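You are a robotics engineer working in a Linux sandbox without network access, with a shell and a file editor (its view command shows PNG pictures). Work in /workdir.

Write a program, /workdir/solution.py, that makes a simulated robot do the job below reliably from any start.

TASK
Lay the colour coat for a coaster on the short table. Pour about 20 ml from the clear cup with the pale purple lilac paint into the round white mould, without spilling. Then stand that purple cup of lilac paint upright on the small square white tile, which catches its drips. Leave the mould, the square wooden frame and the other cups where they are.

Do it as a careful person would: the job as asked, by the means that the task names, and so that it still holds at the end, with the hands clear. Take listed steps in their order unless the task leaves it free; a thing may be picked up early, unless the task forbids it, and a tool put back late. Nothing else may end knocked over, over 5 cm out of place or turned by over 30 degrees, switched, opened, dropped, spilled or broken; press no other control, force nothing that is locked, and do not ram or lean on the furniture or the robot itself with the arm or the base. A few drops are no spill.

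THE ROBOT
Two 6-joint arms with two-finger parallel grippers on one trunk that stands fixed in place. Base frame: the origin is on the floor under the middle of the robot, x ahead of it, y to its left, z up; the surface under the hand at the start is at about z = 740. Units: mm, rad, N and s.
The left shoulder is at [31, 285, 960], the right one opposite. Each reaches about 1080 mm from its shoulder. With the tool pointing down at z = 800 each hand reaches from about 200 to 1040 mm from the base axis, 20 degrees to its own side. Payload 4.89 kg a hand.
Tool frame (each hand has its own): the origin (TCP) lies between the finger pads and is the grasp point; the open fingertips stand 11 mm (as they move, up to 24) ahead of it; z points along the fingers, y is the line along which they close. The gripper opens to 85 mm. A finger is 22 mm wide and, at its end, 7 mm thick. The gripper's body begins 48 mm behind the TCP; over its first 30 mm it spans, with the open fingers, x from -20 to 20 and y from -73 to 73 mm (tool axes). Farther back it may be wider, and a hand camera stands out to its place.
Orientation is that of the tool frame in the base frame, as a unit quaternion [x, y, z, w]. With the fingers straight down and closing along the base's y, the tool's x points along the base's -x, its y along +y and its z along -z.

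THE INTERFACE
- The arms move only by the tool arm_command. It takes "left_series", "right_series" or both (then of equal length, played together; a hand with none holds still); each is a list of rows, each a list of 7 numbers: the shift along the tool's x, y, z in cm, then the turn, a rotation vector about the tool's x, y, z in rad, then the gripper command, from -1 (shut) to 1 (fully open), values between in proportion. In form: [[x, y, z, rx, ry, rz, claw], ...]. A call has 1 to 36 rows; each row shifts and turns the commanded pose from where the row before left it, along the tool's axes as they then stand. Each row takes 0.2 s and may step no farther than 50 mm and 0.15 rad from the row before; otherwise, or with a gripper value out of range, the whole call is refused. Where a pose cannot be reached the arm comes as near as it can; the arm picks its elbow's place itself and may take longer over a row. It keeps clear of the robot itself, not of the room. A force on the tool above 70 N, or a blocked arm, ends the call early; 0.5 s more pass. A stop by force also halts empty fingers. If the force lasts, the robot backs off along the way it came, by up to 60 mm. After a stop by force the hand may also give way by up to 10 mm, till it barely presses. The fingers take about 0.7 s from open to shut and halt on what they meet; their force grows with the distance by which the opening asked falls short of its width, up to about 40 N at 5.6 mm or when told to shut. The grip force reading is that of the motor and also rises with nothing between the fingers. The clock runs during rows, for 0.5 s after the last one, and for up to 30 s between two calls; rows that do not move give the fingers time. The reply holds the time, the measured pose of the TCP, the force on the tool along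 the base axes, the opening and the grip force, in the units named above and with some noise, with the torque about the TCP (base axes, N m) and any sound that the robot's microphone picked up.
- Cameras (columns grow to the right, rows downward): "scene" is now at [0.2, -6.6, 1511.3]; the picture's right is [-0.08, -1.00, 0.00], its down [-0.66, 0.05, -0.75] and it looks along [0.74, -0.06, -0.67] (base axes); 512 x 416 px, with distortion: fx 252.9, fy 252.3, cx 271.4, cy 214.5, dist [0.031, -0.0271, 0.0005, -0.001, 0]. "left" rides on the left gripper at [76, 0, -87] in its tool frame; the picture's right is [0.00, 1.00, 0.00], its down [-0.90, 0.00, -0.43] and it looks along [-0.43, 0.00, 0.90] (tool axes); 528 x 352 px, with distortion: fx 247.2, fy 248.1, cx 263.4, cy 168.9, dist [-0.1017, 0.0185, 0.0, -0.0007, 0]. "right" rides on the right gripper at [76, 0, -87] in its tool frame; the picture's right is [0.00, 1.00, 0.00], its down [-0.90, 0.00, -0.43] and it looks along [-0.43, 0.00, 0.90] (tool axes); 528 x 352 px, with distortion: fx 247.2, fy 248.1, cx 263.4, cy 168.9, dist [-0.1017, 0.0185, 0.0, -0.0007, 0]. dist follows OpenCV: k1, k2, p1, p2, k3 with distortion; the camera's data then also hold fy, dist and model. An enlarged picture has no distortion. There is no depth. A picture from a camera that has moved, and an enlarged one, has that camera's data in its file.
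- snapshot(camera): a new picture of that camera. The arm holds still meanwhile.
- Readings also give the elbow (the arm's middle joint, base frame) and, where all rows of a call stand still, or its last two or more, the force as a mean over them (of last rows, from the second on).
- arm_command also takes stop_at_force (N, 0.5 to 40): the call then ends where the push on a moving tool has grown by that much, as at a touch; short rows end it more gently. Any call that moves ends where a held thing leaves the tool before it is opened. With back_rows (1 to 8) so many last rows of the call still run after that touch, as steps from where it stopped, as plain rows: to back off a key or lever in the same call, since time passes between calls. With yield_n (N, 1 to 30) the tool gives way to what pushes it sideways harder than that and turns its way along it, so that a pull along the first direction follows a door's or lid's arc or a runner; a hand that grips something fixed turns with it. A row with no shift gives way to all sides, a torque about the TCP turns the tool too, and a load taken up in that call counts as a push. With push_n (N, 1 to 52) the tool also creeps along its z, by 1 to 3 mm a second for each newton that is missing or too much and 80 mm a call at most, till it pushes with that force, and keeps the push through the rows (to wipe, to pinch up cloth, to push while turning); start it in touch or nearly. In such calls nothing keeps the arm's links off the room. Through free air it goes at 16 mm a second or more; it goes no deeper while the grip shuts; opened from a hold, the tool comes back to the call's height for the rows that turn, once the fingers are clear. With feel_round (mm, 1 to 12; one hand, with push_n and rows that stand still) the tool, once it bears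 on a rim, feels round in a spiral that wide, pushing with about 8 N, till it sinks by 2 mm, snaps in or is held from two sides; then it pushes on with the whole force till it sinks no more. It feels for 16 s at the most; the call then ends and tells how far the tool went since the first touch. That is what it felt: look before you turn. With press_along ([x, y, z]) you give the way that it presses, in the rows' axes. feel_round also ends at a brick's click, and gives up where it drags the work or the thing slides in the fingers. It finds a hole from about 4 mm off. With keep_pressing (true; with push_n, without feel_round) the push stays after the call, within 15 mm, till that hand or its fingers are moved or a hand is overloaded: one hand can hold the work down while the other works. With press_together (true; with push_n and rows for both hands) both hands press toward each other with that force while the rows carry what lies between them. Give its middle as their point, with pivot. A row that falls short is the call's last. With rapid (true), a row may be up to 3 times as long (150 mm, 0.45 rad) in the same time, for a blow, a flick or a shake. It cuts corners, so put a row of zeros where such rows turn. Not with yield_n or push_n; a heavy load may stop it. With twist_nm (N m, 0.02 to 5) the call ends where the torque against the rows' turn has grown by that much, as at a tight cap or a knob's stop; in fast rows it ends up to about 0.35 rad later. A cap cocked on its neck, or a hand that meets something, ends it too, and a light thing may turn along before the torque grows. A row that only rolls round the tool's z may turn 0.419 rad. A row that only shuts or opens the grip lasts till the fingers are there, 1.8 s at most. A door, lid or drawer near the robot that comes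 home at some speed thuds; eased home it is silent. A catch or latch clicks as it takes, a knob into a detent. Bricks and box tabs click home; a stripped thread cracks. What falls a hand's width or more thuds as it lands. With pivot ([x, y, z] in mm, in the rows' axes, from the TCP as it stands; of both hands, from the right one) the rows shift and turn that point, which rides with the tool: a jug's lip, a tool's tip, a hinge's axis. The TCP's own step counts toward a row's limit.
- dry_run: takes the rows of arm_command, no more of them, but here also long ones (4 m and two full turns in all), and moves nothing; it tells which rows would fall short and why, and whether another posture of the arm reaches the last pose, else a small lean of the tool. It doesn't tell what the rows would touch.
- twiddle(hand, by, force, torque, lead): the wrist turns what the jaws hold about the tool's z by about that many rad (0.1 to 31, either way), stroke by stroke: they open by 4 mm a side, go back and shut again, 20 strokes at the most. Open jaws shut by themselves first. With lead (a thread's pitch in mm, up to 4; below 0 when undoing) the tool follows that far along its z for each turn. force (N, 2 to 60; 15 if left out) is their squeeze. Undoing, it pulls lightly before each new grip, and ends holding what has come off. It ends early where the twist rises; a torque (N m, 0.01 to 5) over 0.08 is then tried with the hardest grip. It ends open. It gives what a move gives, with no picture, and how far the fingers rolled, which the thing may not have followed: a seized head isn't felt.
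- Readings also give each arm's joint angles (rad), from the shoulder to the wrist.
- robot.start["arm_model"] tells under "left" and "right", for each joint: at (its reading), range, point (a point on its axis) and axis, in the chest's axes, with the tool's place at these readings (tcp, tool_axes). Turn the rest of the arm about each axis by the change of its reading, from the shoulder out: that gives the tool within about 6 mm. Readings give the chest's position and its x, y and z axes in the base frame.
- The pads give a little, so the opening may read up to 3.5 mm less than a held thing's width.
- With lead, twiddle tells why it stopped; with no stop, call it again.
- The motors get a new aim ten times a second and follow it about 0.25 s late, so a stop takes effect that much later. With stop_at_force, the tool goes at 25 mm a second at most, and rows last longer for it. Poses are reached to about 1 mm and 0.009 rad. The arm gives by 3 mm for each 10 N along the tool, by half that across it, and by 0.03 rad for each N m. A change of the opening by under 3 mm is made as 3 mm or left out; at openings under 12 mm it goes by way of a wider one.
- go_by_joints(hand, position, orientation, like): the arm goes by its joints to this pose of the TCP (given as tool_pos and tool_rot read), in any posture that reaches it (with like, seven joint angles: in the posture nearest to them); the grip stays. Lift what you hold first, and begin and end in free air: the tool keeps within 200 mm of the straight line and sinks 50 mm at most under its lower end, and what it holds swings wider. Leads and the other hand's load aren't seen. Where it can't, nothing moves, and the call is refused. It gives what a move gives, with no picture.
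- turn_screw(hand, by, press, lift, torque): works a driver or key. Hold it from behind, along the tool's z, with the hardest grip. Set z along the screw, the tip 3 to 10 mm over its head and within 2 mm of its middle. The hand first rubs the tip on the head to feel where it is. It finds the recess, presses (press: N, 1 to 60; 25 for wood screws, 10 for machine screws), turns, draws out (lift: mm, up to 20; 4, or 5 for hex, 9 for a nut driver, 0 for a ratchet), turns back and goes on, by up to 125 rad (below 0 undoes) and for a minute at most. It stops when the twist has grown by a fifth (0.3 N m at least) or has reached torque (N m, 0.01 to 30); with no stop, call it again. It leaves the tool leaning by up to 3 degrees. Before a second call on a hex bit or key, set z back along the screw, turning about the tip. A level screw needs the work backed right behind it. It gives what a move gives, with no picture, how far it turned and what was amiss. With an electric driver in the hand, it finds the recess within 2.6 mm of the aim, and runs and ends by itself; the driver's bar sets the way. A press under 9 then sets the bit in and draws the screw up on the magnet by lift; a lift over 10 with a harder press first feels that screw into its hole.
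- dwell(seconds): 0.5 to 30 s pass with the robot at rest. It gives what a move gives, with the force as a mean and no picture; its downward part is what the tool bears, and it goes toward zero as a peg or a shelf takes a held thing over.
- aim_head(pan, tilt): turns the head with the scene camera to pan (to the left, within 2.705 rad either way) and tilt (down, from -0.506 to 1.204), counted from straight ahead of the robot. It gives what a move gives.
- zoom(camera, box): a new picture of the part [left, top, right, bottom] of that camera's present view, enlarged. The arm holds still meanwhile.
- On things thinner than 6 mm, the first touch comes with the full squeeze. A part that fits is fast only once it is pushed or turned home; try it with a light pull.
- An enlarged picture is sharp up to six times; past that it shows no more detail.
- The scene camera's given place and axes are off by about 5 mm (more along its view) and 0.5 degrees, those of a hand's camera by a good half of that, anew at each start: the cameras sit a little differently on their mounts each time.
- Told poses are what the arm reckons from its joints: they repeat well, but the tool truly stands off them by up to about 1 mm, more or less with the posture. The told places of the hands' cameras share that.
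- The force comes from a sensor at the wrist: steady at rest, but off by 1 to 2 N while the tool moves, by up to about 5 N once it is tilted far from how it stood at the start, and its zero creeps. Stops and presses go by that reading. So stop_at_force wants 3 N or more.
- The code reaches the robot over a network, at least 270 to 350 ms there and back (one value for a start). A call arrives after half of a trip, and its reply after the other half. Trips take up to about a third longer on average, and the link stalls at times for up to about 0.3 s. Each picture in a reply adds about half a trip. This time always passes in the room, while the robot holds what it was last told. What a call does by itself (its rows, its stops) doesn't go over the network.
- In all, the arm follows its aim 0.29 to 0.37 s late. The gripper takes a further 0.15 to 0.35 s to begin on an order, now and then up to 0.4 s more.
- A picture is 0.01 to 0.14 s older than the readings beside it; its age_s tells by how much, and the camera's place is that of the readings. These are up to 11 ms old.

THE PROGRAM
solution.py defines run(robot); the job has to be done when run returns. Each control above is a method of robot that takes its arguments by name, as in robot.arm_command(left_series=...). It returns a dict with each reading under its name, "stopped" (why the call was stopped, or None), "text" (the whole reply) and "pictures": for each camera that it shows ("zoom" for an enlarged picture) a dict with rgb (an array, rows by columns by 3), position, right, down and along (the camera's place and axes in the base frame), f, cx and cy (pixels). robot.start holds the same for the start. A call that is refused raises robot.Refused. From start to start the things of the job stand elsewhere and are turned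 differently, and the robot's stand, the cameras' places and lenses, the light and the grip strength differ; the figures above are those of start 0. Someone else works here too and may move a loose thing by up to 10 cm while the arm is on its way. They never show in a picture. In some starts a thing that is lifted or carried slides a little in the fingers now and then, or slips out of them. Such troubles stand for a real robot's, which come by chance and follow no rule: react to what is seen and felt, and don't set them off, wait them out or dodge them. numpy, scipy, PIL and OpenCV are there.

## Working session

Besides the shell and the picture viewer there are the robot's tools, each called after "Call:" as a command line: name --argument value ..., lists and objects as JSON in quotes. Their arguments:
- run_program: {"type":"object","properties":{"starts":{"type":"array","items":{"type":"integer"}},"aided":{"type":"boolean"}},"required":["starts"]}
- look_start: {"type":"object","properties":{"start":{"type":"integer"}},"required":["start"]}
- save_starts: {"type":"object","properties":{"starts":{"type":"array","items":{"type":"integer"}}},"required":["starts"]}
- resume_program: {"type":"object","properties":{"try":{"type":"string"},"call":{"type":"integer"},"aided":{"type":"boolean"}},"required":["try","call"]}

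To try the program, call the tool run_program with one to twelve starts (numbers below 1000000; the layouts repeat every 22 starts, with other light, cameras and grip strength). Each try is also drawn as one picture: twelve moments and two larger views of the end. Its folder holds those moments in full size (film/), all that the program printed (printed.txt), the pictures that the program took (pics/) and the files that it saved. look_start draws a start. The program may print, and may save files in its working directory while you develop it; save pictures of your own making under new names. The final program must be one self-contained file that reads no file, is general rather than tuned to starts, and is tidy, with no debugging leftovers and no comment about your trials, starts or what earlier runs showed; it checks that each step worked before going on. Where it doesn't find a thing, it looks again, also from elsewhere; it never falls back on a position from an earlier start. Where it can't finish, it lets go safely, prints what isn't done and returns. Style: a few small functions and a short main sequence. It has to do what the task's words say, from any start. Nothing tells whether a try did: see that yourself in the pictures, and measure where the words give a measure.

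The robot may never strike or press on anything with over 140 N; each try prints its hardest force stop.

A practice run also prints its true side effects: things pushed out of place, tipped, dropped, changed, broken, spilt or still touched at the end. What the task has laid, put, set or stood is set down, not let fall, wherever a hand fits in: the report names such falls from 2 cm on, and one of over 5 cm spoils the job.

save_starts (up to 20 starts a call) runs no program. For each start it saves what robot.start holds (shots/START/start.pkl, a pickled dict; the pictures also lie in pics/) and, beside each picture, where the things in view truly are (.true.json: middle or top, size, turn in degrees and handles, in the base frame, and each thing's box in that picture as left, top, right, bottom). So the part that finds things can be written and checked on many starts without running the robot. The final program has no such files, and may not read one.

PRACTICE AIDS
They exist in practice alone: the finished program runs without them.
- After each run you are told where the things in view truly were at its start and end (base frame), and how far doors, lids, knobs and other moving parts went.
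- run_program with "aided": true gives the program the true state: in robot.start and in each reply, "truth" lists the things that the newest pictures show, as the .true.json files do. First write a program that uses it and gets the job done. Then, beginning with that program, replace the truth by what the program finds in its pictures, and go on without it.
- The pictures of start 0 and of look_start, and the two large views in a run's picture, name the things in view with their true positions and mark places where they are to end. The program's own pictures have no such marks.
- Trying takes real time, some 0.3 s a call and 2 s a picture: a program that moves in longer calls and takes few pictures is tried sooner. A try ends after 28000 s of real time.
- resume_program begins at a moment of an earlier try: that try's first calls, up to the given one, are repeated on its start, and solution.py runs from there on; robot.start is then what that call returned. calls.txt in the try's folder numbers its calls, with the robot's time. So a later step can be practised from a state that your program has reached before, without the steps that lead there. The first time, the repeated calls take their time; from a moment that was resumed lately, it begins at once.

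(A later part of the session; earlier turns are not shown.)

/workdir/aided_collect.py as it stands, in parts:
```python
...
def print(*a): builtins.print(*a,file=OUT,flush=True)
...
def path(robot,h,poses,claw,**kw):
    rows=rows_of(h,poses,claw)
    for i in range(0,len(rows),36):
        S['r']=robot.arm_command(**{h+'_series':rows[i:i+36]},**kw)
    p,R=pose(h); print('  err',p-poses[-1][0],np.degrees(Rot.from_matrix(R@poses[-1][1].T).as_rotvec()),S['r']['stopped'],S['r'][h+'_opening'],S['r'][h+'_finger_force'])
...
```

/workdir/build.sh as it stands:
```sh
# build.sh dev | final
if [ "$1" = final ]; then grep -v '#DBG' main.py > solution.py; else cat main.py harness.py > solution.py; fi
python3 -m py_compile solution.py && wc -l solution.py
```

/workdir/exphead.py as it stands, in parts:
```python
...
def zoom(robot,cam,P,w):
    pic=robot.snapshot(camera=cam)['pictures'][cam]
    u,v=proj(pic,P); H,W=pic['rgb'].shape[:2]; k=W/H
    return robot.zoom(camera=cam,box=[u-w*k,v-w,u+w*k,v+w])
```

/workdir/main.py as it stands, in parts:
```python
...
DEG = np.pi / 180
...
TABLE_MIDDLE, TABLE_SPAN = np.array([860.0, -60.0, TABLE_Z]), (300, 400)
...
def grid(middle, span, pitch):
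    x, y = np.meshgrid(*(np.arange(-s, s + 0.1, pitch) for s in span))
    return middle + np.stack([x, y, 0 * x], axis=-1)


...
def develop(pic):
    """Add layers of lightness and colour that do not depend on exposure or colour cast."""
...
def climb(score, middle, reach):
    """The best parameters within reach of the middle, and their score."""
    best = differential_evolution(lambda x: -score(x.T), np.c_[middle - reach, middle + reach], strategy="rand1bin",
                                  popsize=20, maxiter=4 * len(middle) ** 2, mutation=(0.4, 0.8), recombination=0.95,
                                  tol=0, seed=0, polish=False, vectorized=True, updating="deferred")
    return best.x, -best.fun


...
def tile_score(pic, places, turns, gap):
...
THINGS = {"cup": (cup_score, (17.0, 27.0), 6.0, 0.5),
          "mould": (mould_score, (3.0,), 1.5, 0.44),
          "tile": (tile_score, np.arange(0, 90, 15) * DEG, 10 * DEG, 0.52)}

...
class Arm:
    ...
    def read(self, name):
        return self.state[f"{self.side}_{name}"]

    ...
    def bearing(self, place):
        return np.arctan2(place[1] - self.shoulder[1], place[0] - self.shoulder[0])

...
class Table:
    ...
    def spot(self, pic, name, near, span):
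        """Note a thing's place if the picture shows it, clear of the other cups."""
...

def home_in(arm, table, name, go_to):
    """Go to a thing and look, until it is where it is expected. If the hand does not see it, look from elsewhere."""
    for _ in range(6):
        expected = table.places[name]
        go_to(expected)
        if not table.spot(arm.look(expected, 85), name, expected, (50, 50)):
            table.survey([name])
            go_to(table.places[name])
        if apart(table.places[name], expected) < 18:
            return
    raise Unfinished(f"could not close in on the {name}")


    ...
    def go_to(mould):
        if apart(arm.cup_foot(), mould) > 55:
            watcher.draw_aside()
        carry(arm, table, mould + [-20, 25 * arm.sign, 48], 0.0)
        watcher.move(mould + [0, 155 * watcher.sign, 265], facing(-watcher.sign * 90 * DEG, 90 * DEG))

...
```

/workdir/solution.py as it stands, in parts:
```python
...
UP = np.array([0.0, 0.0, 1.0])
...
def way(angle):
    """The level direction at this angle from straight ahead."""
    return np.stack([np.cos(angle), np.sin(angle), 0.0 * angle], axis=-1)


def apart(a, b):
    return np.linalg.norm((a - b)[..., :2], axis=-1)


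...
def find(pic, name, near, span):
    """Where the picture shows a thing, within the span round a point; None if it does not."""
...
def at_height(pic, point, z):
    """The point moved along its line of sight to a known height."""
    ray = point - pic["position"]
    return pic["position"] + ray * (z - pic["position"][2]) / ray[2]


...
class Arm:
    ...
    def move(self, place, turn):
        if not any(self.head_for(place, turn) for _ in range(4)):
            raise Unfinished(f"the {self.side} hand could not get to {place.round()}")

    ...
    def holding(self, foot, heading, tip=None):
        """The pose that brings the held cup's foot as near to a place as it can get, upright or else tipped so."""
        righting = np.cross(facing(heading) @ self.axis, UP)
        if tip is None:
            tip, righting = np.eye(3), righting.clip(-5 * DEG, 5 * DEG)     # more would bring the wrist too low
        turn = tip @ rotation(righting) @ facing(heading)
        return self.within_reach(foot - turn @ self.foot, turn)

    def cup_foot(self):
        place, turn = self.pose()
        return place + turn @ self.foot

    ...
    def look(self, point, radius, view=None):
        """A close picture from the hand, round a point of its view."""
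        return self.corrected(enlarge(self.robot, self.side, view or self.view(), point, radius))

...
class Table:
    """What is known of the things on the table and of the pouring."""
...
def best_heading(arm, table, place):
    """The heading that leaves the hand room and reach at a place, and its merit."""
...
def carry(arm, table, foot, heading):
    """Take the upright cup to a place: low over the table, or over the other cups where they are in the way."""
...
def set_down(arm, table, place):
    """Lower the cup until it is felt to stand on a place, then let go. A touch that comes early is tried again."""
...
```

```bash
cd /workdir && cp main.py v9.py && cp solution.py final_037.py && cat harness.py && cat t_blind.py && cat show.sh && grep -n "DBG" main.py | head -40
```

```text
# ================= development harness =================
import pickle as _pk, builtins as _b, traceback as _tb
np.set_printoptions(precision=1, suppress=True, linewidth=200, floatmode='fixed')
_OUT = open('out.txt', 'w'); _LOG = []; _S = {'grip': [(0, 0, '', 0, 0, 0, 0)], 'truth': [], 'time': 0, 'n': 0, 'last': {}, 'poured': []}
def _p(*a): _b.print(f"[{_S['n']} {_S['time']:.0f}s]", *a, file=_OUT, flush=True)
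def _true(name):
    k = {'cup': 'paint cup', 'mould': 'coaster mold', 'tile': 'ceramic tile'}[name]
    t = [t for t in _S['truth'] if t['name'] == k]
    return t[0] if t else None
class _Spy:
    def __init__(s, r): s._r = r; s.start = r.start; s.Refused = r.Refused
    def __getattr__(s, n):
        def f(**k):
            r = getattr(s._r, n)(**k); _S['n'] += 1; _S['time'] = r.get('time', _S['time'])
            if r.get('pictures'):
                _S['truth'] = r.get('truth', [])
                for c, pic in r['pictures'].items(): _LOG.append(dict(n=_S['n'], cam=c, pic=dict(pic), truth=_S['truth']))
            if n in ('arm_command', 'dwell'):
                _S.setdefault('grip', []).append((_S['n'], _S['time'], n, r['left_opening'], r['left_finger_force'], r['right_opening'], r['right_finger_force']))
                if r['stopped']: _p('STOPPED', r['stopped'][11:60])
            return r
        return f
def _draw(pic, curves):
    im = pic['rgb'].copy()
    for c in curves:
        for u, v in project(pic, c.reshape(-1, 3)): cv2.circle(im, (int(u * 16), int(v * 16)), 10, (255, 255, 0), -1, cv2.LINE_AA, 4)
    return im[:, :, ::-1]
def dbg(kind, *a):
    if kind == 'find':
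        t = _true(a[0]); _p('find', a[0], a[1], f'q {a[2]:.2f} 2nd {sorted([0] + [q for _, q in a[3]])[-2]:.2f}', 'true', t and t['centre'])
    elif kind == 'held':
        x, q, whole, o = a; t = _true('cup'); g = _S['grip'][-1]
        _p('held', x[:3], np.degrees(x[3:5]), f'V {volume(x[5]):.1f} q {q:.2f}', g[3:5] if g[3] < g[5] else g[5:], t and (t['centre'], t['tilt']))
        cv2.imwrite(f"held{_S['n']:03d}.jpg", _draw(whole, [*o[0], o[1], *o[2]]))
    elif kind == 'fallen':
        t = _true('cup'); _p('fallen', a[0] + 42.5 * a[1], f'tilt {np.degrees(np.arccos(a[1][2])):.0f} dir {np.degrees(np.arctan2(a[1][1], a[1][0])):.0f} q {a[2]:.2f}', t and (t['centre'], t['tilt']))
    elif kind == 'puddle':
        pic, floor, wet = a; im = cv2.remap(pic['rgb'], project(pic, floor).astype(np.float32), None, cv2.INTER_LINEAR)
        im[wet & ~ndimage.binary_erosion(wet)] = (255, 255, 0); cv2.imwrite(f"puddle{_S['n']:03d}.jpg", im[::-1, :, ::-1])
    elif kind == 'measure':
        _p(f'measure left {a[0]:.1f} level {a[1]:.1f} puddle {a[2]:.1f}'); _S['poured'].append(f'{a[1]:.1f}/{a[2]:.1f}')
    elif kind == 'flow':
        _p(f'flow {np.degrees(a[1]):.1f} {a[2]:.1f}({a[3][0]:.0f},{a[3][1]:.0f})', a[0].read('finger_force'), _true('cup') and _true('cup')['tilt'])
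    elif kind == 'tilted':
        arm = a[0]; _p('tilted', f'{np.degrees(a[1]):.1f} is {np.degrees(np.arccos((arm.pose()[1] @ arm.axis)[2])):.1f}', a[2], np.array(arm.read('joint angles')))
    elif kind == 'down':
        _p('down', a[0].side, a[0].cup_foot(), a[1], a[0].state['stopped'] is not None, a[0].read('ft_force'))
    else: _p(kind, *a)
_run = run
def run(robot):
    try: _run(_Spy(robot))
    except Exception: _p(_tb.format_exc()); raise
    finally:
        _b.print(' '.join(_S['poured'])); _pk.dump(dict(log=_LOG, grip=_S.get('grip')), open('log.pkl', 'wb'))
_spot = Table.spot
def _sp(self, pic, name, near, span):
    if pic['position'][2] > 1400: return False
    return _spot(self, pic, name, near, span)
Table.spot = _sp
_rp = run_paint
def run_paint(arm, mould, puddle, goal, tilt, steepest):
    arm.move(*pouring_pose(arm, mould, 0.0)); tip_to(arm, mould, tilt)
    raise Unfinished('test')
# condensed log
awk '/ flow /{printf "%s:%s ", $4,$5; f=1; next} {if(f)print ""; f=0; print}' runs/$1/out.txt | cut -c1-${2:-700}
220:    dbg("find", name, fit, quality, fits)  #DBG
238:    dbg("held", fit, quality, pic, cup_outline(pic["position"], *cups(fit[None]), fit[5:]))  #DBG
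272:    dbg("fallen", fit[:3] - (RIM_H - 1) * axis, axis, quality)  #DBG
304:    dbg("puddle", pic, floor, wet > 0)  #DBG
669:        dbg("flow", arm, tilt, seen, offset)  #DBG
688:        dbg("measure", arm.paint or 0, table.full - (arm.paint or 0), seen)  #DBG
708:        dbg("down", arm, place)  #DBG
```

```bash
cd /workdir && cat > t_hover.py <<'EOF'

def pour(arm, table): table.poured = 20
def stand_on_tile(arm, table):
    t = [t for t in table.robot.start['truth'] if t['name'] == 'ceramic tile']
    tile = np.r_[(t[0]['centre'] if t else table.places['tile'])[:2], 747.0]
    print('tile', tile, 'head', table.places['tile'] - tile, bool(t))
    heading = best_heading(arm, table, tile)[0]
    carry(arm, table, tile - 40 * way(heading) + 38 * UP, heading)
    for up in (38, 60):
        out = []
        for back in (-15, 0, 15, 30, 45, 60, 75, 90)[::1 if up == 38 else -1]:
            arm.move(*arm.holding(tile - back * way(heading) + up * UP, heading))
            believed = tile + (40 - back) * way(heading)
            pic = arm.look(believed, 85)
            seen = find(pic, 'tile', believed, (50, 50))
            real = (tile - arm.cup_foot()) @ way(heading)
            out.append(f"{real:.0f}:" + ('-' if seen is None else f"{apart(at_height(pic, seen, 747), tile):.0f}"))
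        print(up, ' '.join(out))
    set_down(arm, table, tile)
EOF
sh build.sh final && cat t_hover.py >> solution.py
```

```text
764 solution.py
```

Call:
run_program --starts '[217,208,210,213,1,4]' --aided true

```text
start 217: the program ran to its end; ended at 122 s after 80 calls; force stops 0; side effects: none; picture: runs/038_start217/film.png
truly, at the start (base frame, mm): paint cup middle [735.0, -206.0, 783.0], turned 64.0 degrees; coaster mold middle [770.0, 15.0, 752.0], turned -90.0 degrees; ceramic tile middle [952.0, -42.0, 743.0], turned -81.0 degrees; paint cup middle [838.0, -381.0, 783.0], turned 9.0 degrees; paint cup middle [842.0, -313.0, 783.0], turned -25.0 degrees; unpinned stretcher frame middle [770.0, 15.0, 749.0], turned -90.0 degrees; painting on push pins middle [818.0, 284.0, 764.0], turned -90.0 degrees; painting on push pins middle [799.0, -586.0, 764.0], turned -90.0 degrees; paint cup middle [863.0, -239.0, 783.0], turned -141.0 degrees
truly, at the end (base frame, mm): paint cup middle [947.0, -41.0, 790.0], turned 62.0 degrees; coaster mold middle [770.0, 15.0, 752.0], turned -90.0 degrees; ceramic tile middle [952.0, -42.0, 743.0], turned -81.0 degrees; painting on push pins middle [799.0, -586.0, 764.0], turned -90.0 degrees; paint cup middle [838.0, -381.0, 783.0], turned 9.0 degrees; painting on push pins middle [818.0, 284.0, 764.0], turned -90.0 degrees; paint cup middle [842.0, -313.0, 783.0], turned -25.0 degrees
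tile [952. -42. 747.] head [-31.67049084   6.41720283   0.        ] True
38 -14:1 -1:0 15:1 29:0 45:0 60:0 76:- 90:-
60 90:0 75:0 60:0 45:- 30:1 15:1 -0:1 -15:1
Poured about 20.0 ml; the cup stands on the tile.

start 208: the program ran to its end; ended at 127 s after 77 calls; force stops 0; side effects: none; picture: runs/038_start208/film.png
truly, at the start (base frame, mm): paint cup middle [788.0, -89.0, 783.0], turned 164.0 degrees; coaster mold middle [820.0, 115.0, 752.0], turned -90.0 degrees; ceramic tile middle [1047.0, 99.0, 743.0], turned 101.0 degrees; painting on push pins middle [868.0, 383.0, 764.0], turned -90.0 degrees; unpinned stretcher frame middle [820.0, 115.0, 749.0], turned -90.0 degrees
truly, at the end (base frame, mm): paint cup middle [1047.0, 100.0, 790.0], turned 172.0 degrees; coaster mold middle [820.0, 115.0, 752.0], turned -90.0 degrees; ceramic tile middle [1047.0, 99.0, 743.0], turned 101.0 degrees; painting on push pins middle [849.0, -486.0, 764.0], turned -90.0 degrees; painting on push pins middle [868.0, 383.0, 764.0], turned -90.0 degrees
tile [1047.   99.  747.] head [-2.50819873  1.0902946   0.        ] True
38 -15:3 -0:3 15:3 30:4 45:4 60:5 75:- 91:-
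60 90:- 75:4 60:4 45:4 30:3 15:3 -0:3 -15:3
Poured about 20.0 ml; the cup stands on the tile.

start 210: the program ran to its end; ended at 125 s after 77 calls; force stops 0; side effects: none; picture: runs/038_start210/film.png
truly, at the start (base frame, mm): paint cup middle [871.0, -145.0, 783.0], turned 1.0 degrees; coaster mold middle [820.0, 15.0, 752.0], turned -90.0 degrees; ceramic tile middle [995.0, -40.0, 743.0], turned 169.0 degrees; painting on push pins middle [868.0, 283.0, 764.0], turned -90.0 degrees; paint cup middle [892.0, -313.0, 783.0], turned -25.0 degrees; paint cup middle [888.0, -381.0, 783.0], turned 9.0 degrees; unpinned stretcher frame middle [820.0, 15.0, 749.0], turned -90.0 degrees; paint cup middle [913.0, -239.0, 783.0], turned -141.0 degrees; paint cup middle [963.0, -402.0, 783.0], turned 83.0 degrees; painting on push pins middle [849.0, -586.0, 764.0], turned -90.0 degrees
truly, at the end (base frame, mm): paint cup middle [990.0, -42.0, 790.0], turned 4.0 degrees; coaster mold middle [820.0, 15.0, 752.0], turned -90.0 degrees; ceramic tile middle [995.0, -40.0, 743.0], turned 169.0 degrees; painting on push pins middle [849.0, -586.0, 764.0], turned -90.0 degrees; paint cup middle [888.0, -381.0, 783.0], turned 9.0 degrees
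tile [995. -40. 747.] head [  8.62074655 -11.0812638    0.        ] True
38 -16:- -0:3 15:2 30:2 44:1 60:1 75:- 91:-
60 90:- 75:2 60:2 45:2 30:1 15:2 0:3 -15:3
Poured about 20.0 ml; the cup stands on the tile.

start 213: the program ran to its end; ended at 136 s after 81 calls; force stops 0; side effects: none; picture: runs/038_start213/film.png
truly, at the start (base frame, mm): paint cup middle [729.0, -127.0, 783.0], turned 156.0 degrees; coaster mold middle [770.0, 65.0, 752.0], turned -90.0 degrees; ceramic tile middle [1009.0, 38.0, 743.0], turned 179.0 degrees; painting on push pins middle [818.0, 334.0, 764.0], turned -90.0 degrees; paint cup middle [842.0, -263.0, 783.0], turned -25.0 degrees; paint cup middle [838.0, -331.0, 783.0], turned 9.0 degrees; paint cup middle [863.0, -189.0, 783.0], turned -141.0 degrees; unpinned stretcher frame middle [770.0, 65.0, 749.0], turned -90.0 degrees; paint cup middle [913.0, -352.0, 783.0], turned 83.0 degrees; paint cup middle [933.0, -176.0, 783.0], turned -38.0 degrees; paint cup middle [956.0, -246.0, 783.0], turned -105.0 degrees; painting on push pins middle [799.0, -536.0, 764.0], turned -90.0 degrees; paint cup middle [958.0, -105.0, 783.0], turned -163.0 degrees
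truly, at the end (base frame, mm): paint cup middle [1013.0, 43.0, 790.0], turned 177.0 degrees; coaster mold middle [770.0, 65.0, 752.0], turned -90.0 degrees; ceramic tile middle [1009.0, 38.0, 743.0], turned 179.0 degrees; painting on push pins middle [799.0, -536.0, 764.0], turned -90.0 degrees; painting on push pins middle [818.0, 334.0, 764.0], turned -90.0 degrees; paint cup middle [838.0, -331.0, 783.0], turned 9.0 degrees; paint cup middle [842.0, -263.0, 783.0], turned -25.0 degrees
tile [1009.   38.  747.] head [-17.17440989  -1.28945503   0.        ] True
38 -14:- -1:- 16:9 29:10 45:- 60:- 74:10 91:-
60 90:10 75:10 60:10 45:10 30:9 15:9 0:8 -15:-
Poured about 20.0 ml; the cup stands on the tile.

start 1: the program ran to its end; ended at 130 s after 79 calls; force stops 0; side effects: none; picture: runs/038_start1/film.png
truly, at the start (base frame, mm): paint cup middle [780.0, -85.0, 783.0], turned 2.0 degrees; coaster mold middle [770.0, 65.0, 752.0], turned -90.0 degrees; ceramic tile middle [1016.0, 60.0, 743.0], turned -115.0 degrees; painting on push pins middle [818.0, 334.0, 764.0], turned -90.0 degrees
truly, at the end (base frame, mm): paint cup middle [1017.0, 62.0, 790.0], turned 16.0 degrees; coaster mold middle [770.0, 65.0, 752.0], turned -90.0 degrees; ceramic tile middle [1016.0, 60.0, 743.0], turned -115.0 degrees; painting on push pins middle [799.0, -536.0, 764.0], turned -90.0 degrees; painting on push pins middle [818.0, 334.0, 764.0], turned -90.0 degrees; paint cup middle [838.0, -331.0, 783.0], turned 9.0 degrees; paint cup middle [842.0, -263.0, 783.0], turned -25.0 degrees
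tile [1016.   60.  747.] head [-4.24962739 -6.63387656  0.        ] True
38 -15:5 0:5 15:5 30:6 44:6 60:5 76:- 90:-
60 90:6 75:6 61:5 45:5 30:5 15:5 0:4 -16:-
Poured about 20.0 ml; the cup stands on the tile.

start 4: the program ran to its end; ended at 128 s after 79 calls; force stops 0; side effects: none; picture: runs/038_start4/film.png
truly, at the start (base frame, mm): paint cup middle [709.0, -182.0, 783.0], turned -161.0 degrees; coaster mold middle [770.0, 115.0, 752.0], turned -90.0 degrees; ceramic tile middle [1010.0, 100.0, 743.0], turned -111.0 degrees; paint cup middle [838.0, -281.0, 783.0], turned 9.0 degrees; paint cup middle [842.0, -213.0, 783.0], turned -25.0 degrees; paint cup middle [864.0, -139.0, 783.0], turned -141.0 degrees; paint cup middle [913.0, -302.0, 783.0], turned 83.0 degrees; painting on push pins middle [799.0, -486.0, 764.0], turned -90.0 degrees; paint cup middle [956.0, -196.0, 783.0], turned -105.0 degrees; paint cup middle [933.0, -126.0, 783.0], turned -38.0 degrees; painting on push pins middle [818.0, 384.0, 764.0], turned -90.0 degrees; paint cup middle [1000.0, -298.0, 783.0], turned 135.0 degrees; paint cup middle [958.0, -55.0, 783.0], turned -163.0 degrees; paint cup middle [1002.0, -122.0, 783.0], turned 14.0 degrees; unpinned stretcher frame middle [770.0, 115.0, 749.0], turned -90.0 degrees
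truly, at the end (base frame, mm): paint cup middle [1009.0, 96.0, 790.0], turned -142.0 degrees; coaster mold middle [770.0, 115.0, 752.0], turned -90.0 degrees; ceramic tile middle [1010.0, 100.0, 743.0], turned -111.0 degrees; painting on push pins middle [799.0, -486.0, 764.0], turned -90.0 degrees; painting on push pins middle [818.0, 384.0, 764.0], turned -90.0 degrees; paint cup middle [838.0, -281.0, 783.0], turned 9.0 degrees
tile [1010.  100.  747.] head [-11.84209203  -6.46150851   0.        ] True
38 -15:4 -1:4 15:3 30:- 45:5 60:5 74:- 90:-
60 90:4 75:4 60:4 45:4 30:4 15:4 0:4 -15:3
Poured about 20.0 ml; the cup stands on the tile.
```

```bash
cd /workdir && cat > /tmp/rh.py <<'EOF'
import sys, glob, os, numpy as np
sys.path.insert(0,'/workdir'); sys.path.insert(0,'/tmp')
import final_037 as S
import json
from PIL import Image, ImageDraw
def load(f):
    d=json.load(open(f[:-4]+'.json'))
    p={k:(np.array(v) if isinstance(v,list) else v) for k,v in d.items()}
    p['rgb']=np.array(Image.open(f).convert('RGB')); return p
T={217:(952,-42,-81),208:(1047,99,101),210:(995,-40,169),213:(1009,38,179),1:(1016,60,-115),4:(1010,100,-111)}
ims=[]
for s,(x,y,a) in T.items():
    fs=sorted(glob.glob(f'/workdir/runs/038_start{s}/pics/*zoom.png'))[-16:]
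    out=[]
    for k,f in enumerate(fs):
        p=S.develop(load(f))
        g=np.array([x,y,747,np.radians(a)%(np.pi/2)])
        g,_=S.climb(lambda v:S.tile_score(p,v[:,:3],v[:,3],2.5),g,np.array([10,10,8,0.1]))
        g,q=S.climb(lambda v:S.tile_score(p,v[:,:3],v[:,3],1.0),g,np.array([3,3,3,0.05]))
        out.append(f'{q:.2f}')
        if (s,k) in ((217,11),(213,4),(213,5),(4,3),(213,1),(210,0)):
            im=Image.fromarray(p['rgb']); ImageDraw.Draw(im).text((4,4),f'{s} {k} {q:.2f}',fill=(255,255,0)); ims.append(im)
    print(s,' '.join(out))
o=Image.new('RGB',(528*3,352*2))
for i,im in enumerate(ims): o.paste(im.resize((528,352)),((i%3)*528,(i//3)*352))
o.save('/tmp/mh.png')
EOF
python3 /tmp/rh.py
```

```text
217 0.58 0.62 0.71 0.74 0.73 0.71 0.36 0.00 0.70 0.71 0.72 0.75 0.73 0.69 0.68 0.56
208 0.59 0.61 0.75 0.75 0.71 0.72 0.19 -0.00 0.46 0.69 0.72 0.75 0.75 0.69 0.61 0.54
210 0.52 0.60 0.58 0.73 0.70 0.67 -0.00 -0.00 0.38 0.66 0.68 0.74 0.82 0.72 0.62 0.54
213 0.50 0.51 0.57 0.60 0.34 0.41 0.61 -0.00 0.61 0.63 0.66 0.68 0.66 0.62 0.53 0.17
1 0.53 0.59 0.68 0.64 0.73 0.69 0.53 -0.00 0.66 0.68 0.70 0.74 0.71 0.69 0.61 0.55
4 0.59 0.58 0.70 0.42 0.70 0.68 0.45 -0.00 0.63 0.67 0.70 0.76 0.75 0.67 0.60 0.53
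```

View /tmp/mh.png

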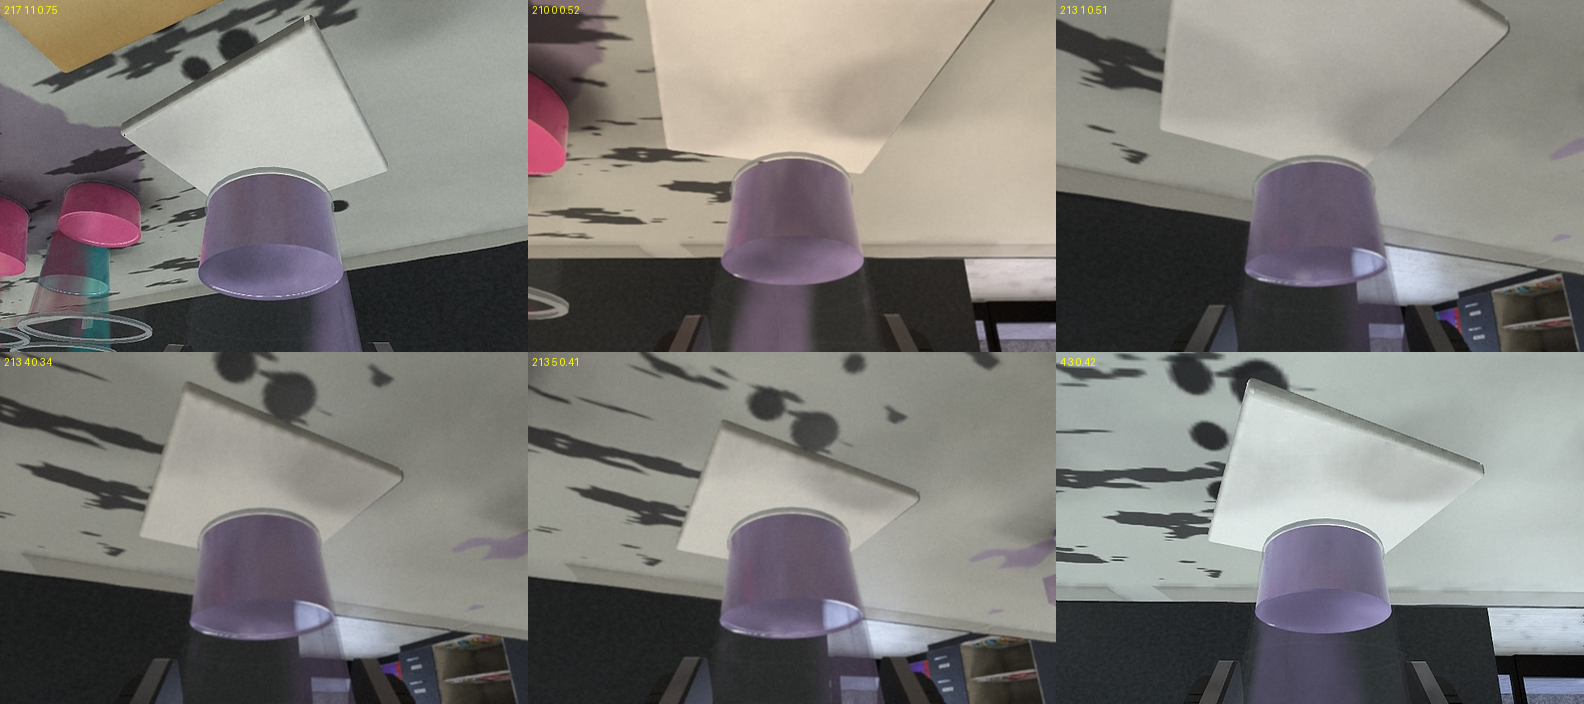

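```bash
cd /workdir && cat > /tmp/rh2.py <<'EOF'
import sys, glob, os, numpy as np
sys.path.insert(0,'/workdir')
import final_037 as S
from scipy import ndimage
import json
from PIL import Image
np.set_printoptions(precision=2,suppress=True,linewidth=200)
def load(f):
    d=json.load(open(f[:-4]+'.json'))
    p={k:(np.array(v) if isinstance(v,list) else v) for k,v in d.items()}
    p['rgb']=np.array(Image.open(f).convert('RGB')); return p
f=sorted(glob.glob(f'/workdir/runs/038_start217/pics/*zoom.png'))[-16:][11]
pic=S.develop(load(f))
score, shapes, play, least = S.THINGS['tile']
for dx in (0,-5,2,3):
  near=np.array([952+dx,-42,747.])
  places = S.grid(near, (50,50), 5.0)
  rough = np.array([[score(pic, row, np.full(len(row), shape), 5.0) for row in places] for shape in shapes])
  best = rough.max(axis=0)
  peaks = np.argwhere(best == ndimage.maximum_filter(best, 7))
  for i, j in sorted(peaks, key=lambda peak: -best[tuple(peak)])[:4]:
    g0 = np.r_[places[i, j], shapes[rough[:, i, j].argmax()]]
    g1, q1 = S.climb(lambda x: score(pic, x[:, :3], x[:, 3], 2.5), g0, np.array([10, 10, 8, play]))
    g2,q2=S.climb(lambda x: score(pic, x[:, :3], x[:, 3], 1.0), g1, np.array([3, 3, 3, play / 3]))
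    print(dx,g0,round(best[i,j],2),g1,round(q1,2),g2,round(q2,2))
print(rough.max(axis=(1,2)))
EOF
python3 /tmp/rh2.py
```

```text
0 [957.   -42.   747.     0.26] 0.5 [955.06 -44.33 743.87   0.15] 0.75 [954.63 -43.26 744.5    0.15] 0.75
0 [937. -42. 747.   0.] 0.5 [938.82 -45.73 746.31   0.12] 0.57 [941.43 -45.9  743.73   0.12] 0.49
0 [907.   -52.   747.     0.26] 0.46 [916.85 -49.32 746.27   0.15] 0.48 [919.37 -48.77 743.81   0.13] 0.43
0 [947.     8.   747.     0.26] 0.39 [939.44   1.32 745.96   0.41] 0.34 [939.48   3.63 745.32   0.39] 0.24
-5 [957.   -42.   747.     0.26] 0.5 [955.06 -44.33 743.87   0.15] 0.75 [954.63 -43.26 744.5    0.15] 0.75
-5 [937. -42. 747.   0.] 0.5 [938.82 -45.73 746.31   0.12] 0.57 [941.43 -45.9  743.73   0.12] 0.49
-5 [907.   -52.   747.     0.26] 0.46 [916.85 -49.32 746.27   0.15] 0.48 [919.37 -48.77 743.81   0.13] 0.43
-5 [947.     8.   747.     0.26] 0.39 [939.44   1.32 745.96   0.41] 0.34 [939.48   3.63 745.32   0.39] 0.24
2 [954.   -42.   747.     0.26] 0.57 [955.02 -44.29 743.97   0.15] 0.75 [954.51 -43.24 744.58   0.15] 0.75
2 [914.   -52.   747.     0.26] 0.44 [921.62 -48.5  742.64   0.09] 0.5 [919.29 -48.66 743.91   0.13] 0.43
2 [944.    -7.   747.     0.79] 0.38 [943.74 -15.33 739.92   0.96] 0.38 [945.13 -17.4  737.71   0.94] 0.25
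2 [959. -92. 747.   0.] -0.0 [963.16 -83.55 739.04   0.16] -0.0 [964.41 -81.01 736.06   0.22] 0.0
3 [955.   -42.   747.     0.26] 0.53 [955.08 -44.32 743.87   0.15] 0.75 [954.68 -43.27 744.47   0.15] 0.75
3 [910.   -57.   747.     0.26] 0.45 [919.34 -47.55 745.85   0.09] 0.48 [919.3  -48.67 743.9    0.12] 0.43
3 [945.     8.   747.     0.26] 0.37 [936.66   3.61 748.91   0.39] 0.35 [938.95   3.82 745.92   0.39] 0.24
3 [955. -92. 747.   0.] -0.0 [959.16 -83.55 739.04   0.16] -0.0 [960.41 -81.01 736.06   0.22] -0.0
[0.51 0.53 0.39 0.37 0.38 0.47]
```

```bash
cd /workdir && nproc && cat > /tmp/rh3.py <<'EOF'
import os
os.environ['OMP_NUM_THREADS']='1'
import sys, glob, time, numpy as np
sys.path.insert(0,'/workdir')
import final_037 as S
from scipy import ndimage
import json, cv2
cv2.setNumThreads(1)
from PIL import Image
from multiprocessing import Pool
def load(f):
    d=json.load(open(f[:-4]+'.json'))
    p={k:(np.array(v) if isinstance(v,list) else v) for k,v in d.items()}
    p['rgb']=np.array(Image.open(f).convert('RGB')); return p
T={217:(952,-42,-81),208:(1047,99,101),210:(995,-40,169),213:(1009,38,179),1:(1016,60,-115),4:(1010,100,-111)}
def find(pic, near, n, win, shapes):
    score, _, play, least = S.THINGS['tile']
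    places = S.grid(near, (50,50), 5.0)
    rough = np.array([[score(pic, row, np.full(len(row), shape), 5.0) for row in places] for shape in shapes])
    best = rough.max(axis=0)
    peaks = np.argwhere(best == ndimage.maximum_filter(best, win))
    fits=[]
    for i, j in sorted(peaks, key=lambda peak: -best[tuple(peak)])[:n]:
        g = np.r_[places[i, j], shapes[rough[:, i, j].argmax()]]
        g, _ = S.climb(lambda x: score(pic, x[:, :3], x[:, 3], 2.5), g, np.array([10, 10, 8, play]))
        fits.append(S.climb(lambda x: score(pic, x[:, :3], x[:, 3], 1.0), g, np.array([3, 3, 3, play / 3])))
    return max(fits,key=lambda p:p[1])
V=[(4,7,15),(6,5,15),(4,7,10)]
def job(a):
    s,k,f=a; x,y,_=T[s]; pic=S.develop(load(f)); rng=np.random.default_rng(s*100+k); out=[]
    for r in range(2):
        near=np.array([x,y,747.])+np.r_[rng.uniform(-20,20,2),0]
        row=[]
        for n,win,st in V:
            t=time.process_time(); fit,q=find(pic,near,n,win,np.arange(0,90,st)*S.DEG)
            row.append((q,S.apart(S.at_height(pic,fit[:3],747),np.array([x,y,747.])),time.process_time()-t))
        out.append(row)
    return s,k,np.array(out)
jobs=[(s,k,f) for s in T for k,f in enumerate(sorted(glob.glob(f'/workdir/runs/038_start{s}/pics/*zoom.png'))[-16:]) if k in (1,2,3,4,5,10,11,12,13)]
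with Pool(os.cpu_count()) as p: R=p.map(job,jobs)
A=np.concatenate([r[2] for r in R])
for i,v in enumerate(V):
    q,e,t=A[:,i].T
    print(v,'found',((q>=.52)&(e<13)).sum(),'wrong',((q>=.52)&(e>=13)).sum(),'missed',(q<.52).sum(),'t',t.mean().round(2))
for s,k,o in R:
    if (o[:,:,0]<.52).any() or (o[:,:,1]>13).any(): print(s,k,o[:,:,:2].round(2).tolist())
EOF
time python3 /tmp/rh3.py
```

```text
2
(4, 7, 15) found 95 wrong 0 missed 13 t 0.77
(6, 5, 15) found 97 wrong 0 missed 11 t 1.15
(4, 7, 10) found 99 wrong 0 missed 9 t 0.81
217 12 [[[0.73, 1.14], [0.73, 1.14], [0.73, 1.16]], [[0.5, 14.72], [0.5, 14.72], [0.73, 1.12]]]
210 2 [[[0.4, 30.27], [0.58, 1.74], [0.58, 1.69]], [[0.58, 1.68], [0.58, 1.68], [0.58, 1.8]]]
210 3 [[[0.41, 26.3], [0.73, 1.31], [0.73, 1.26]], [[0.73, 1.34], [0.73, 1.34], [0.73, 1.34]]]
213 1 [[[0.51, 9.54], [0.51, 9.54], [0.51, 9.54]], [[0.51, 9.54], [0.51, 9.54], [0.51, 9.54]]]
213 4 [[[0.41, 12.07], [0.41, 12.07], [0.41, 12.07]], [[0.44, 97.38], [0.44, 97.38], [0.44, 97.29]]]
213 5 [[[0.41, 9.8], [0.41, 9.8], [0.41, 9.8]], [[0.41, 9.73], [0.41, 9.73], [0.41, 9.73]]]
1 1 [[[0.37, 9.99], [0.37, 9.99], [0.37, 10.03]], [[0.38, 16.42], [0.38, 16.42], [0.59, 2.67]]]
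4 3 [[[0.42, 3.12], [0.42, 3.12], [0.42, 3.12]], [[0.32, 42.88], [0.34, 6.05], [0.42, 3.11]]]
real	2m34.100s
user	4m58.155s
sys	0m0.146s
```

```bash
cd /workdir && python3 - <<'EOF'
s=open('main.py').read()
old='''def home_in(arm, table, name, go_to):
    """Go to a thing and look, until it is where it is expected. If the hand does not see it, look from elsewhere."""
    for _ in range(6):
        expected = table.places[name]
        go_to(expected)
        if not table.spot(arm.look(expected, 85), name, expected, (50, 50)):
'''
new='''def home_in(arm, table, name, go_to, shifts=(0,)):
    """Go to a thing and look, until it is where it is expected. If the hand does not see it, look from elsewhere."""
    def seen_from(shift):
        go_to(expected + shift * way(arm.bearing(expected)))
        return table.spot(arm.look(expected, 85), name, expected, (50, 50))

    for _ in range(6):
        expected = table.places[name]
        if not any(seen_from(shift) for shift in shifts):
'''
assert old in s; s=s.replace(old,new)
old='''tile - 40 * way(heading) + 38 * UP, heading)

    home_in(arm, table, "tile", hover)
'''
new='''tile - 35 * way(heading) + 38 * UP, heading)

    home_in(arm, table, "tile", hover, shifts=(0, 25, -25))     # the held cup may hide or shade the tile
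'''
assert old in s; s=s.replace(old,new)
old='np.arange(0, 90, 15) * DEG, 10 * DEG, 0.52'
assert old in s; s=s.replace(old,'np.arange(0, 90, 10) * DEG, 10 * DEG, 0.52')
open('main.py','w').write(s)
EOF
sh build.sh final
cat > /tmp/rhead.py <<'EOF'
import os
os.environ['OMP_NUM_THREADS']='1'
import sys, glob, time, numpy as np, json, cv2
sys.path.insert(0,'/workdir')
import final_037 as A, solution as B
cv2.setNumThreads(1)
from PIL import Image
from multiprocessing import Pool
def load(f):
    d=json.load(open(f[:-4]+'.json'))
    p={k:(np.array(v) if isinstance(v,list) else v) for k,v in d.items()}
    p['rgb']=np.array(Image.open(f).convert('RGB')); return p
def job(f):
    p=A.develop(load(f)); o=[]
    for S in (A,B):
        t=time.process_time(); s=S.find(p,'tile',np.r_[S.TABLE_MIDDLE[:2],747],S.TABLE_SPAN)
        o.append((None if s is None else S.at_height(p,s,747)[:2].round(),round(time.process_time()-t,1)))
    return f,o
fs={}
for d in sorted(glob.glob('/workdir/runs/0[23]*_start*')):
    z=sorted(glob.glob(d+'/pics/*zoom.png'))
    if z and json.load(open(z[0][:-4]+'.json'))['position'][2]>1400: fs[d.split('start')[1]]=z[0]
print(len(fs))
with Pool(2) as p:
    same=0
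    for f,o in p.map(job,list(fs.values())):
        if o[0][0] is None or o[1][0] is None or np.abs(o[0][0]-o[1][0]).max()>2: print(f,o)
        else: same+=1
    print('same',same,o)
EOF
time python3 /tmp/rhead.py
```

```text
767 solution.py
50
same 50 [(array([998.,  94.]), 2.1), (array([998.,  94.]), 2.7)]
real	2m16.894s
user	4m3.488s
sys	0m0.129s
```

```bash
cd /workdir && cat > t_bias.py <<'EOF'

def pour(arm, table): table.poured = 20
_spot = Table.spot
def _sp(self, pic, name, near, span):
    ok = _spot(self, pic, name, near, span)
    if name == 'tile':
        if ok and pic['position'][2] > 1400:
            k = int(abs(self.robot.start['left_tool_pos'][0]) * 10) % 2
            self.places[name] = self.places[name] + ([-28, 8, 0], [40, -10, 0])[k]
        print('tile', 'head' if pic['position'][2] > 1400 else 'hand', ok and self.places[name].round())
    return ok
Table.spot = _sp
EOF
sh build.sh final && cat t_bias.py >> solution.py
```

```text
767 solution.py
```

Call:
run_program --starts '[217,213,210,4,208]' --aided true

```text
start 217: the program ran to its end; ended at 75 s after 36 calls; force stops 0; side effects: none; picture: runs/039_start217/film.png
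truly, at the start (base frame, mm): paint cup middle [735.0, -206.0, 783.0], turned 64.0 degrees; coaster mold middle [770.0, 15.0, 752.0], turned -90.0 degrees; ceramic tile middle [952.0, -42.0, 743.0], turned -81.0 degrees; paint cup middle [838.0, -381.0, 783.0], turned 9.0 degrees; paint cup middle [842.0, -313.0, 783.0], turned -25.0 degrees; unpinned stretcher frame middle [770.0, 15.0, 749.0], turned -90.0 degrees; painting on push pins middle [818.0, 284.0, 764.0], turned -90.0 degrees; painting on push pins middle [799.0, -586.0, 764.0], turned -90.0 degrees; paint cup middle [863.0, -239.0, 783.0], turned -141.0 degrees
truly, at the end (base frame, mm): paint cup middle [949.0, -40.0, 790.0], turned 63.0 degrees; coaster mold middle [770.0, 15.0, 752.0], turned -90.0 degrees; ceramic tile middle [952.0, -42.0, 743.0], turned -81.0 degrees; painting on push pins middle [799.0, -586.0, 764.0], turned -90.0 degrees; paint cup middle [838.0, -381.0, 783.0], turned 9.0 degrees; painting on push pins middle [818.0, 284.0, 764.0], turned -90.0 degrees; paint cup middle [842.0, -313.0, 783.0], turned -25.0 degrees
tile head [960. -46. 747.]
tile hand [953. -42. 747.]
tile hand [952. -42. 747.]
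Poured about 20.0 ml; the cup stands on the tile.

start 213: the program ran to its end; ended at 82 s after 37 calls; force stops 0; side effects: none; picture: runs/039_start213/film.png
truly, at the start (base frame, mm): paint cup middle [729.0, -127.0, 783.0], turned 156.0 degrees; coaster mold middle [770.0, 65.0, 752.0], turned -90.0 degrees; ceramic tile middle [1009.0, 38.0, 743.0], turned 179.0 degrees; painting on push pins middle [818.0, 334.0, 764.0], turned -90.0 degrees; paint cup middle [842.0, -263.0, 783.0], turned -25.0 degrees; paint cup middle [838.0, -331.0, 783.0], turned 9.0 degrees; paint cup middle [863.0, -189.0, 783.0], turned -141.0 degrees; unpinned stretcher frame middle [770.0, 65.0, 749.0], turned -90.0 degrees; paint cup middle [913.0, -352.0, 783.0], turned 83.0 degrees; paint cup middle [933.0, -176.0, 783.0], turned -38.0 degrees; paint cup middle [956.0, -246.0, 783.0], turned -105.0 degrees; painting on push pins middle [799.0, -536.0, 764.0], turned -90.0 degrees; paint cup middle [958.0, -105.0, 783.0], turned -163.0 degrees
truly, at the end (base frame, mm): paint cup middle [1006.0, 37.0, 790.0], turned 175.0 degrees; coaster mold middle [770.0, 65.0, 752.0], turned -90.0 degrees; ceramic tile middle [1009.0, 38.0, 743.0], turned 179.0 degrees; painting on push pins middle [799.0, -536.0, 764.0], turned -90.0 degrees; painting on push pins middle [818.0, 334.0, 764.0], turned -90.0 degrees; paint cup middle [838.0, -331.0, 783.0], turned 9.0 degrees; paint cup middle [842.0, -263.0, 783.0], turned -25.0 degrees
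tile head [1032.   27.  747.]
tile hand [1007.   40.  747.]
tile hand [1006.   38.  747.]
tile hand [1007.   37.  747.]
Poured about 20.0 ml; the cup stands on the tile.

start 210: the program ran to its end; ended at 99 s after 47 calls; force stops 0; side effects: none; picture: runs/039_start210/film.png
truly, at the start (base frame, mm): paint cup middle [871.0, -145.0, 783.0], turned 1.0 degrees; coaster mold middle [820.0, 15.0, 752.0], turned -90.0 degrees; ceramic tile middle [995.0, -40.0, 743.0], turned 169.0 degrees; painting on push pins middle [868.0, 283.0, 764.0], turned -90.0 degrees; paint cup middle [892.0, -313.0, 783.0], turned -25.0 degrees; paint cup middle [888.0, -381.0, 783.0], turned 9.0 degrees; unpinned stretcher frame middle [820.0, 15.0, 749.0], turned -90.0 degrees; paint cup middle [913.0, -239.0, 783.0], turned -141.0 degrees; paint cup middle [963.0, -402.0, 783.0], turned 83.0 degrees; painting on push pins middle [849.0, -586.0, 764.0], turned -90.0 degrees
truly, at the end (base frame, mm): paint cup middle [992.0, -40.0, 790.0], turned 5.0 degrees; coaster mold middle [820.0, 15.0, 752.0], turned -90.0 degrees; ceramic tile middle [995.0, -40.0, 743.0], turned 169.0 degrees; painting on push pins middle [849.0, -586.0, 764.0], turned -90.0 degrees; paint cup middle [888.0, -381.0, 783.0], turned 9.0 degrees
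tile head [1044.  -61.  747.]
tile hand [997. -39. 747.]
tile hand False
tile hand [997. -39. 747.]
tile hand [996. -40. 747.]
Poured about 20.0 ml; the cup stands on the tile.

start 4: the program ran to its end; ended at 88 s after 40 calls; force stops 0; side effects: none; picture: runs/039_start4/film.png
truly, at the start (base frame, mm): paint cup middle [709.0, -182.0, 783.0], turned -161.0 degrees; coaster mold middle [770.0, 115.0, 752.0], turned -90.0 degrees; ceramic tile middle [1010.0, 100.0, 743.0], turned -111.0 degrees; paint cup middle [838.0, -281.0, 783.0], turned 9.0 degrees; paint cup middle [842.0, -213.0, 783.0], turned -25.0 degrees; paint cup middle [864.0, -139.0, 783.0], turned -141.0 degrees; paint cup middle [913.0, -302.0, 783.0], turned 83.0 degrees; painting on push pins middle [799.0, -486.0, 764.0], turned -90.0 degrees; paint cup middle [956.0, -196.0, 783.0], turned -105.0 degrees; paint cup middle [933.0, -126.0, 783.0], turned -38.0 degrees; painting on push pins middle [818.0, 384.0, 764.0], turned -90.0 degrees; paint cup middle [1000.0, -298.0, 783.0], turned 135.0 degrees; paint cup middle [958.0, -55.0, 783.0], turned -163.0 degrees; paint cup middle [1002.0, -122.0, 783.0], turned 14.0 degrees; unpinned stretcher frame middle [770.0, 115.0, 749.0], turned -90.0 degrees
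truly, at the end (base frame, mm): paint cup middle [1007.0, 100.0, 790.0], turned -142.0 degrees; coaster mold middle [770.0, 115.0, 752.0], turned -90.0 degrees; ceramic tile middle [1010.0, 100.0, 743.0], turned -111.0 degrees; painting on push pins middle [799.0, -486.0, 764.0], turned -90.0 degrees; painting on push pins middle [818.0, 384.0, 764.0], turned -90.0 degrees; paint cup middle [838.0, -281.0, 783.0], turned 9.0 degrees
tile head [1038.   84.  747.]
tile hand [1009.  104.  747.]
tile hand [1008.  104.  747.]
tile hand [1009.  103.  747.]
Poured about 20.0 ml; the cup stands on the tile.

start 208: the program ran to its end; ended at 83 s after 38 calls; force stops 0; side effects: none; picture: runs/039_start208/film.png
truly, at the start (base frame, mm): paint cup middle [788.0, -89.0, 783.0], turned 164.0 degrees; coaster mold middle [820.0, 115.0, 752.0], turned -90.0 degrees; ceramic tile middle [1047.0, 99.0, 743.0], turned 101.0 degrees; painting on push pins middle [868.0, 383.0, 764.0], turned -90.0 degrees; unpinned stretcher frame middle [820.0, 115.0, 749.0], turned -90.0 degrees
truly, at the end (base frame, mm): paint cup middle [1042.0, 98.0, 790.0], turned 172.0 degrees; coaster mold middle [820.0, 115.0, 752.0], turned -90.0 degrees; ceramic tile middle [1047.0, 99.0, 743.0], turned 101.0 degrees; painting on push pins middle [849.0, -486.0, 764.0], turned -90.0 degrees; painting on push pins middle [868.0, 383.0, 764.0], turned -90.0 degrees
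tile head [1085.   90.  747.]
tile hand [1045.   97.  747.]
tile hand [1043.   96.  747.]
tile hand [1043.   96.  747.]
Poured about 20.0 ml; the cup stands on the tile.
```

```bash
cd /workdir && sed -i 's/k = int.*/k = 0/' t_bias.py && sh build.sh final && cat t_bias.py >> solution.py
```

```text
767 solution.py
```

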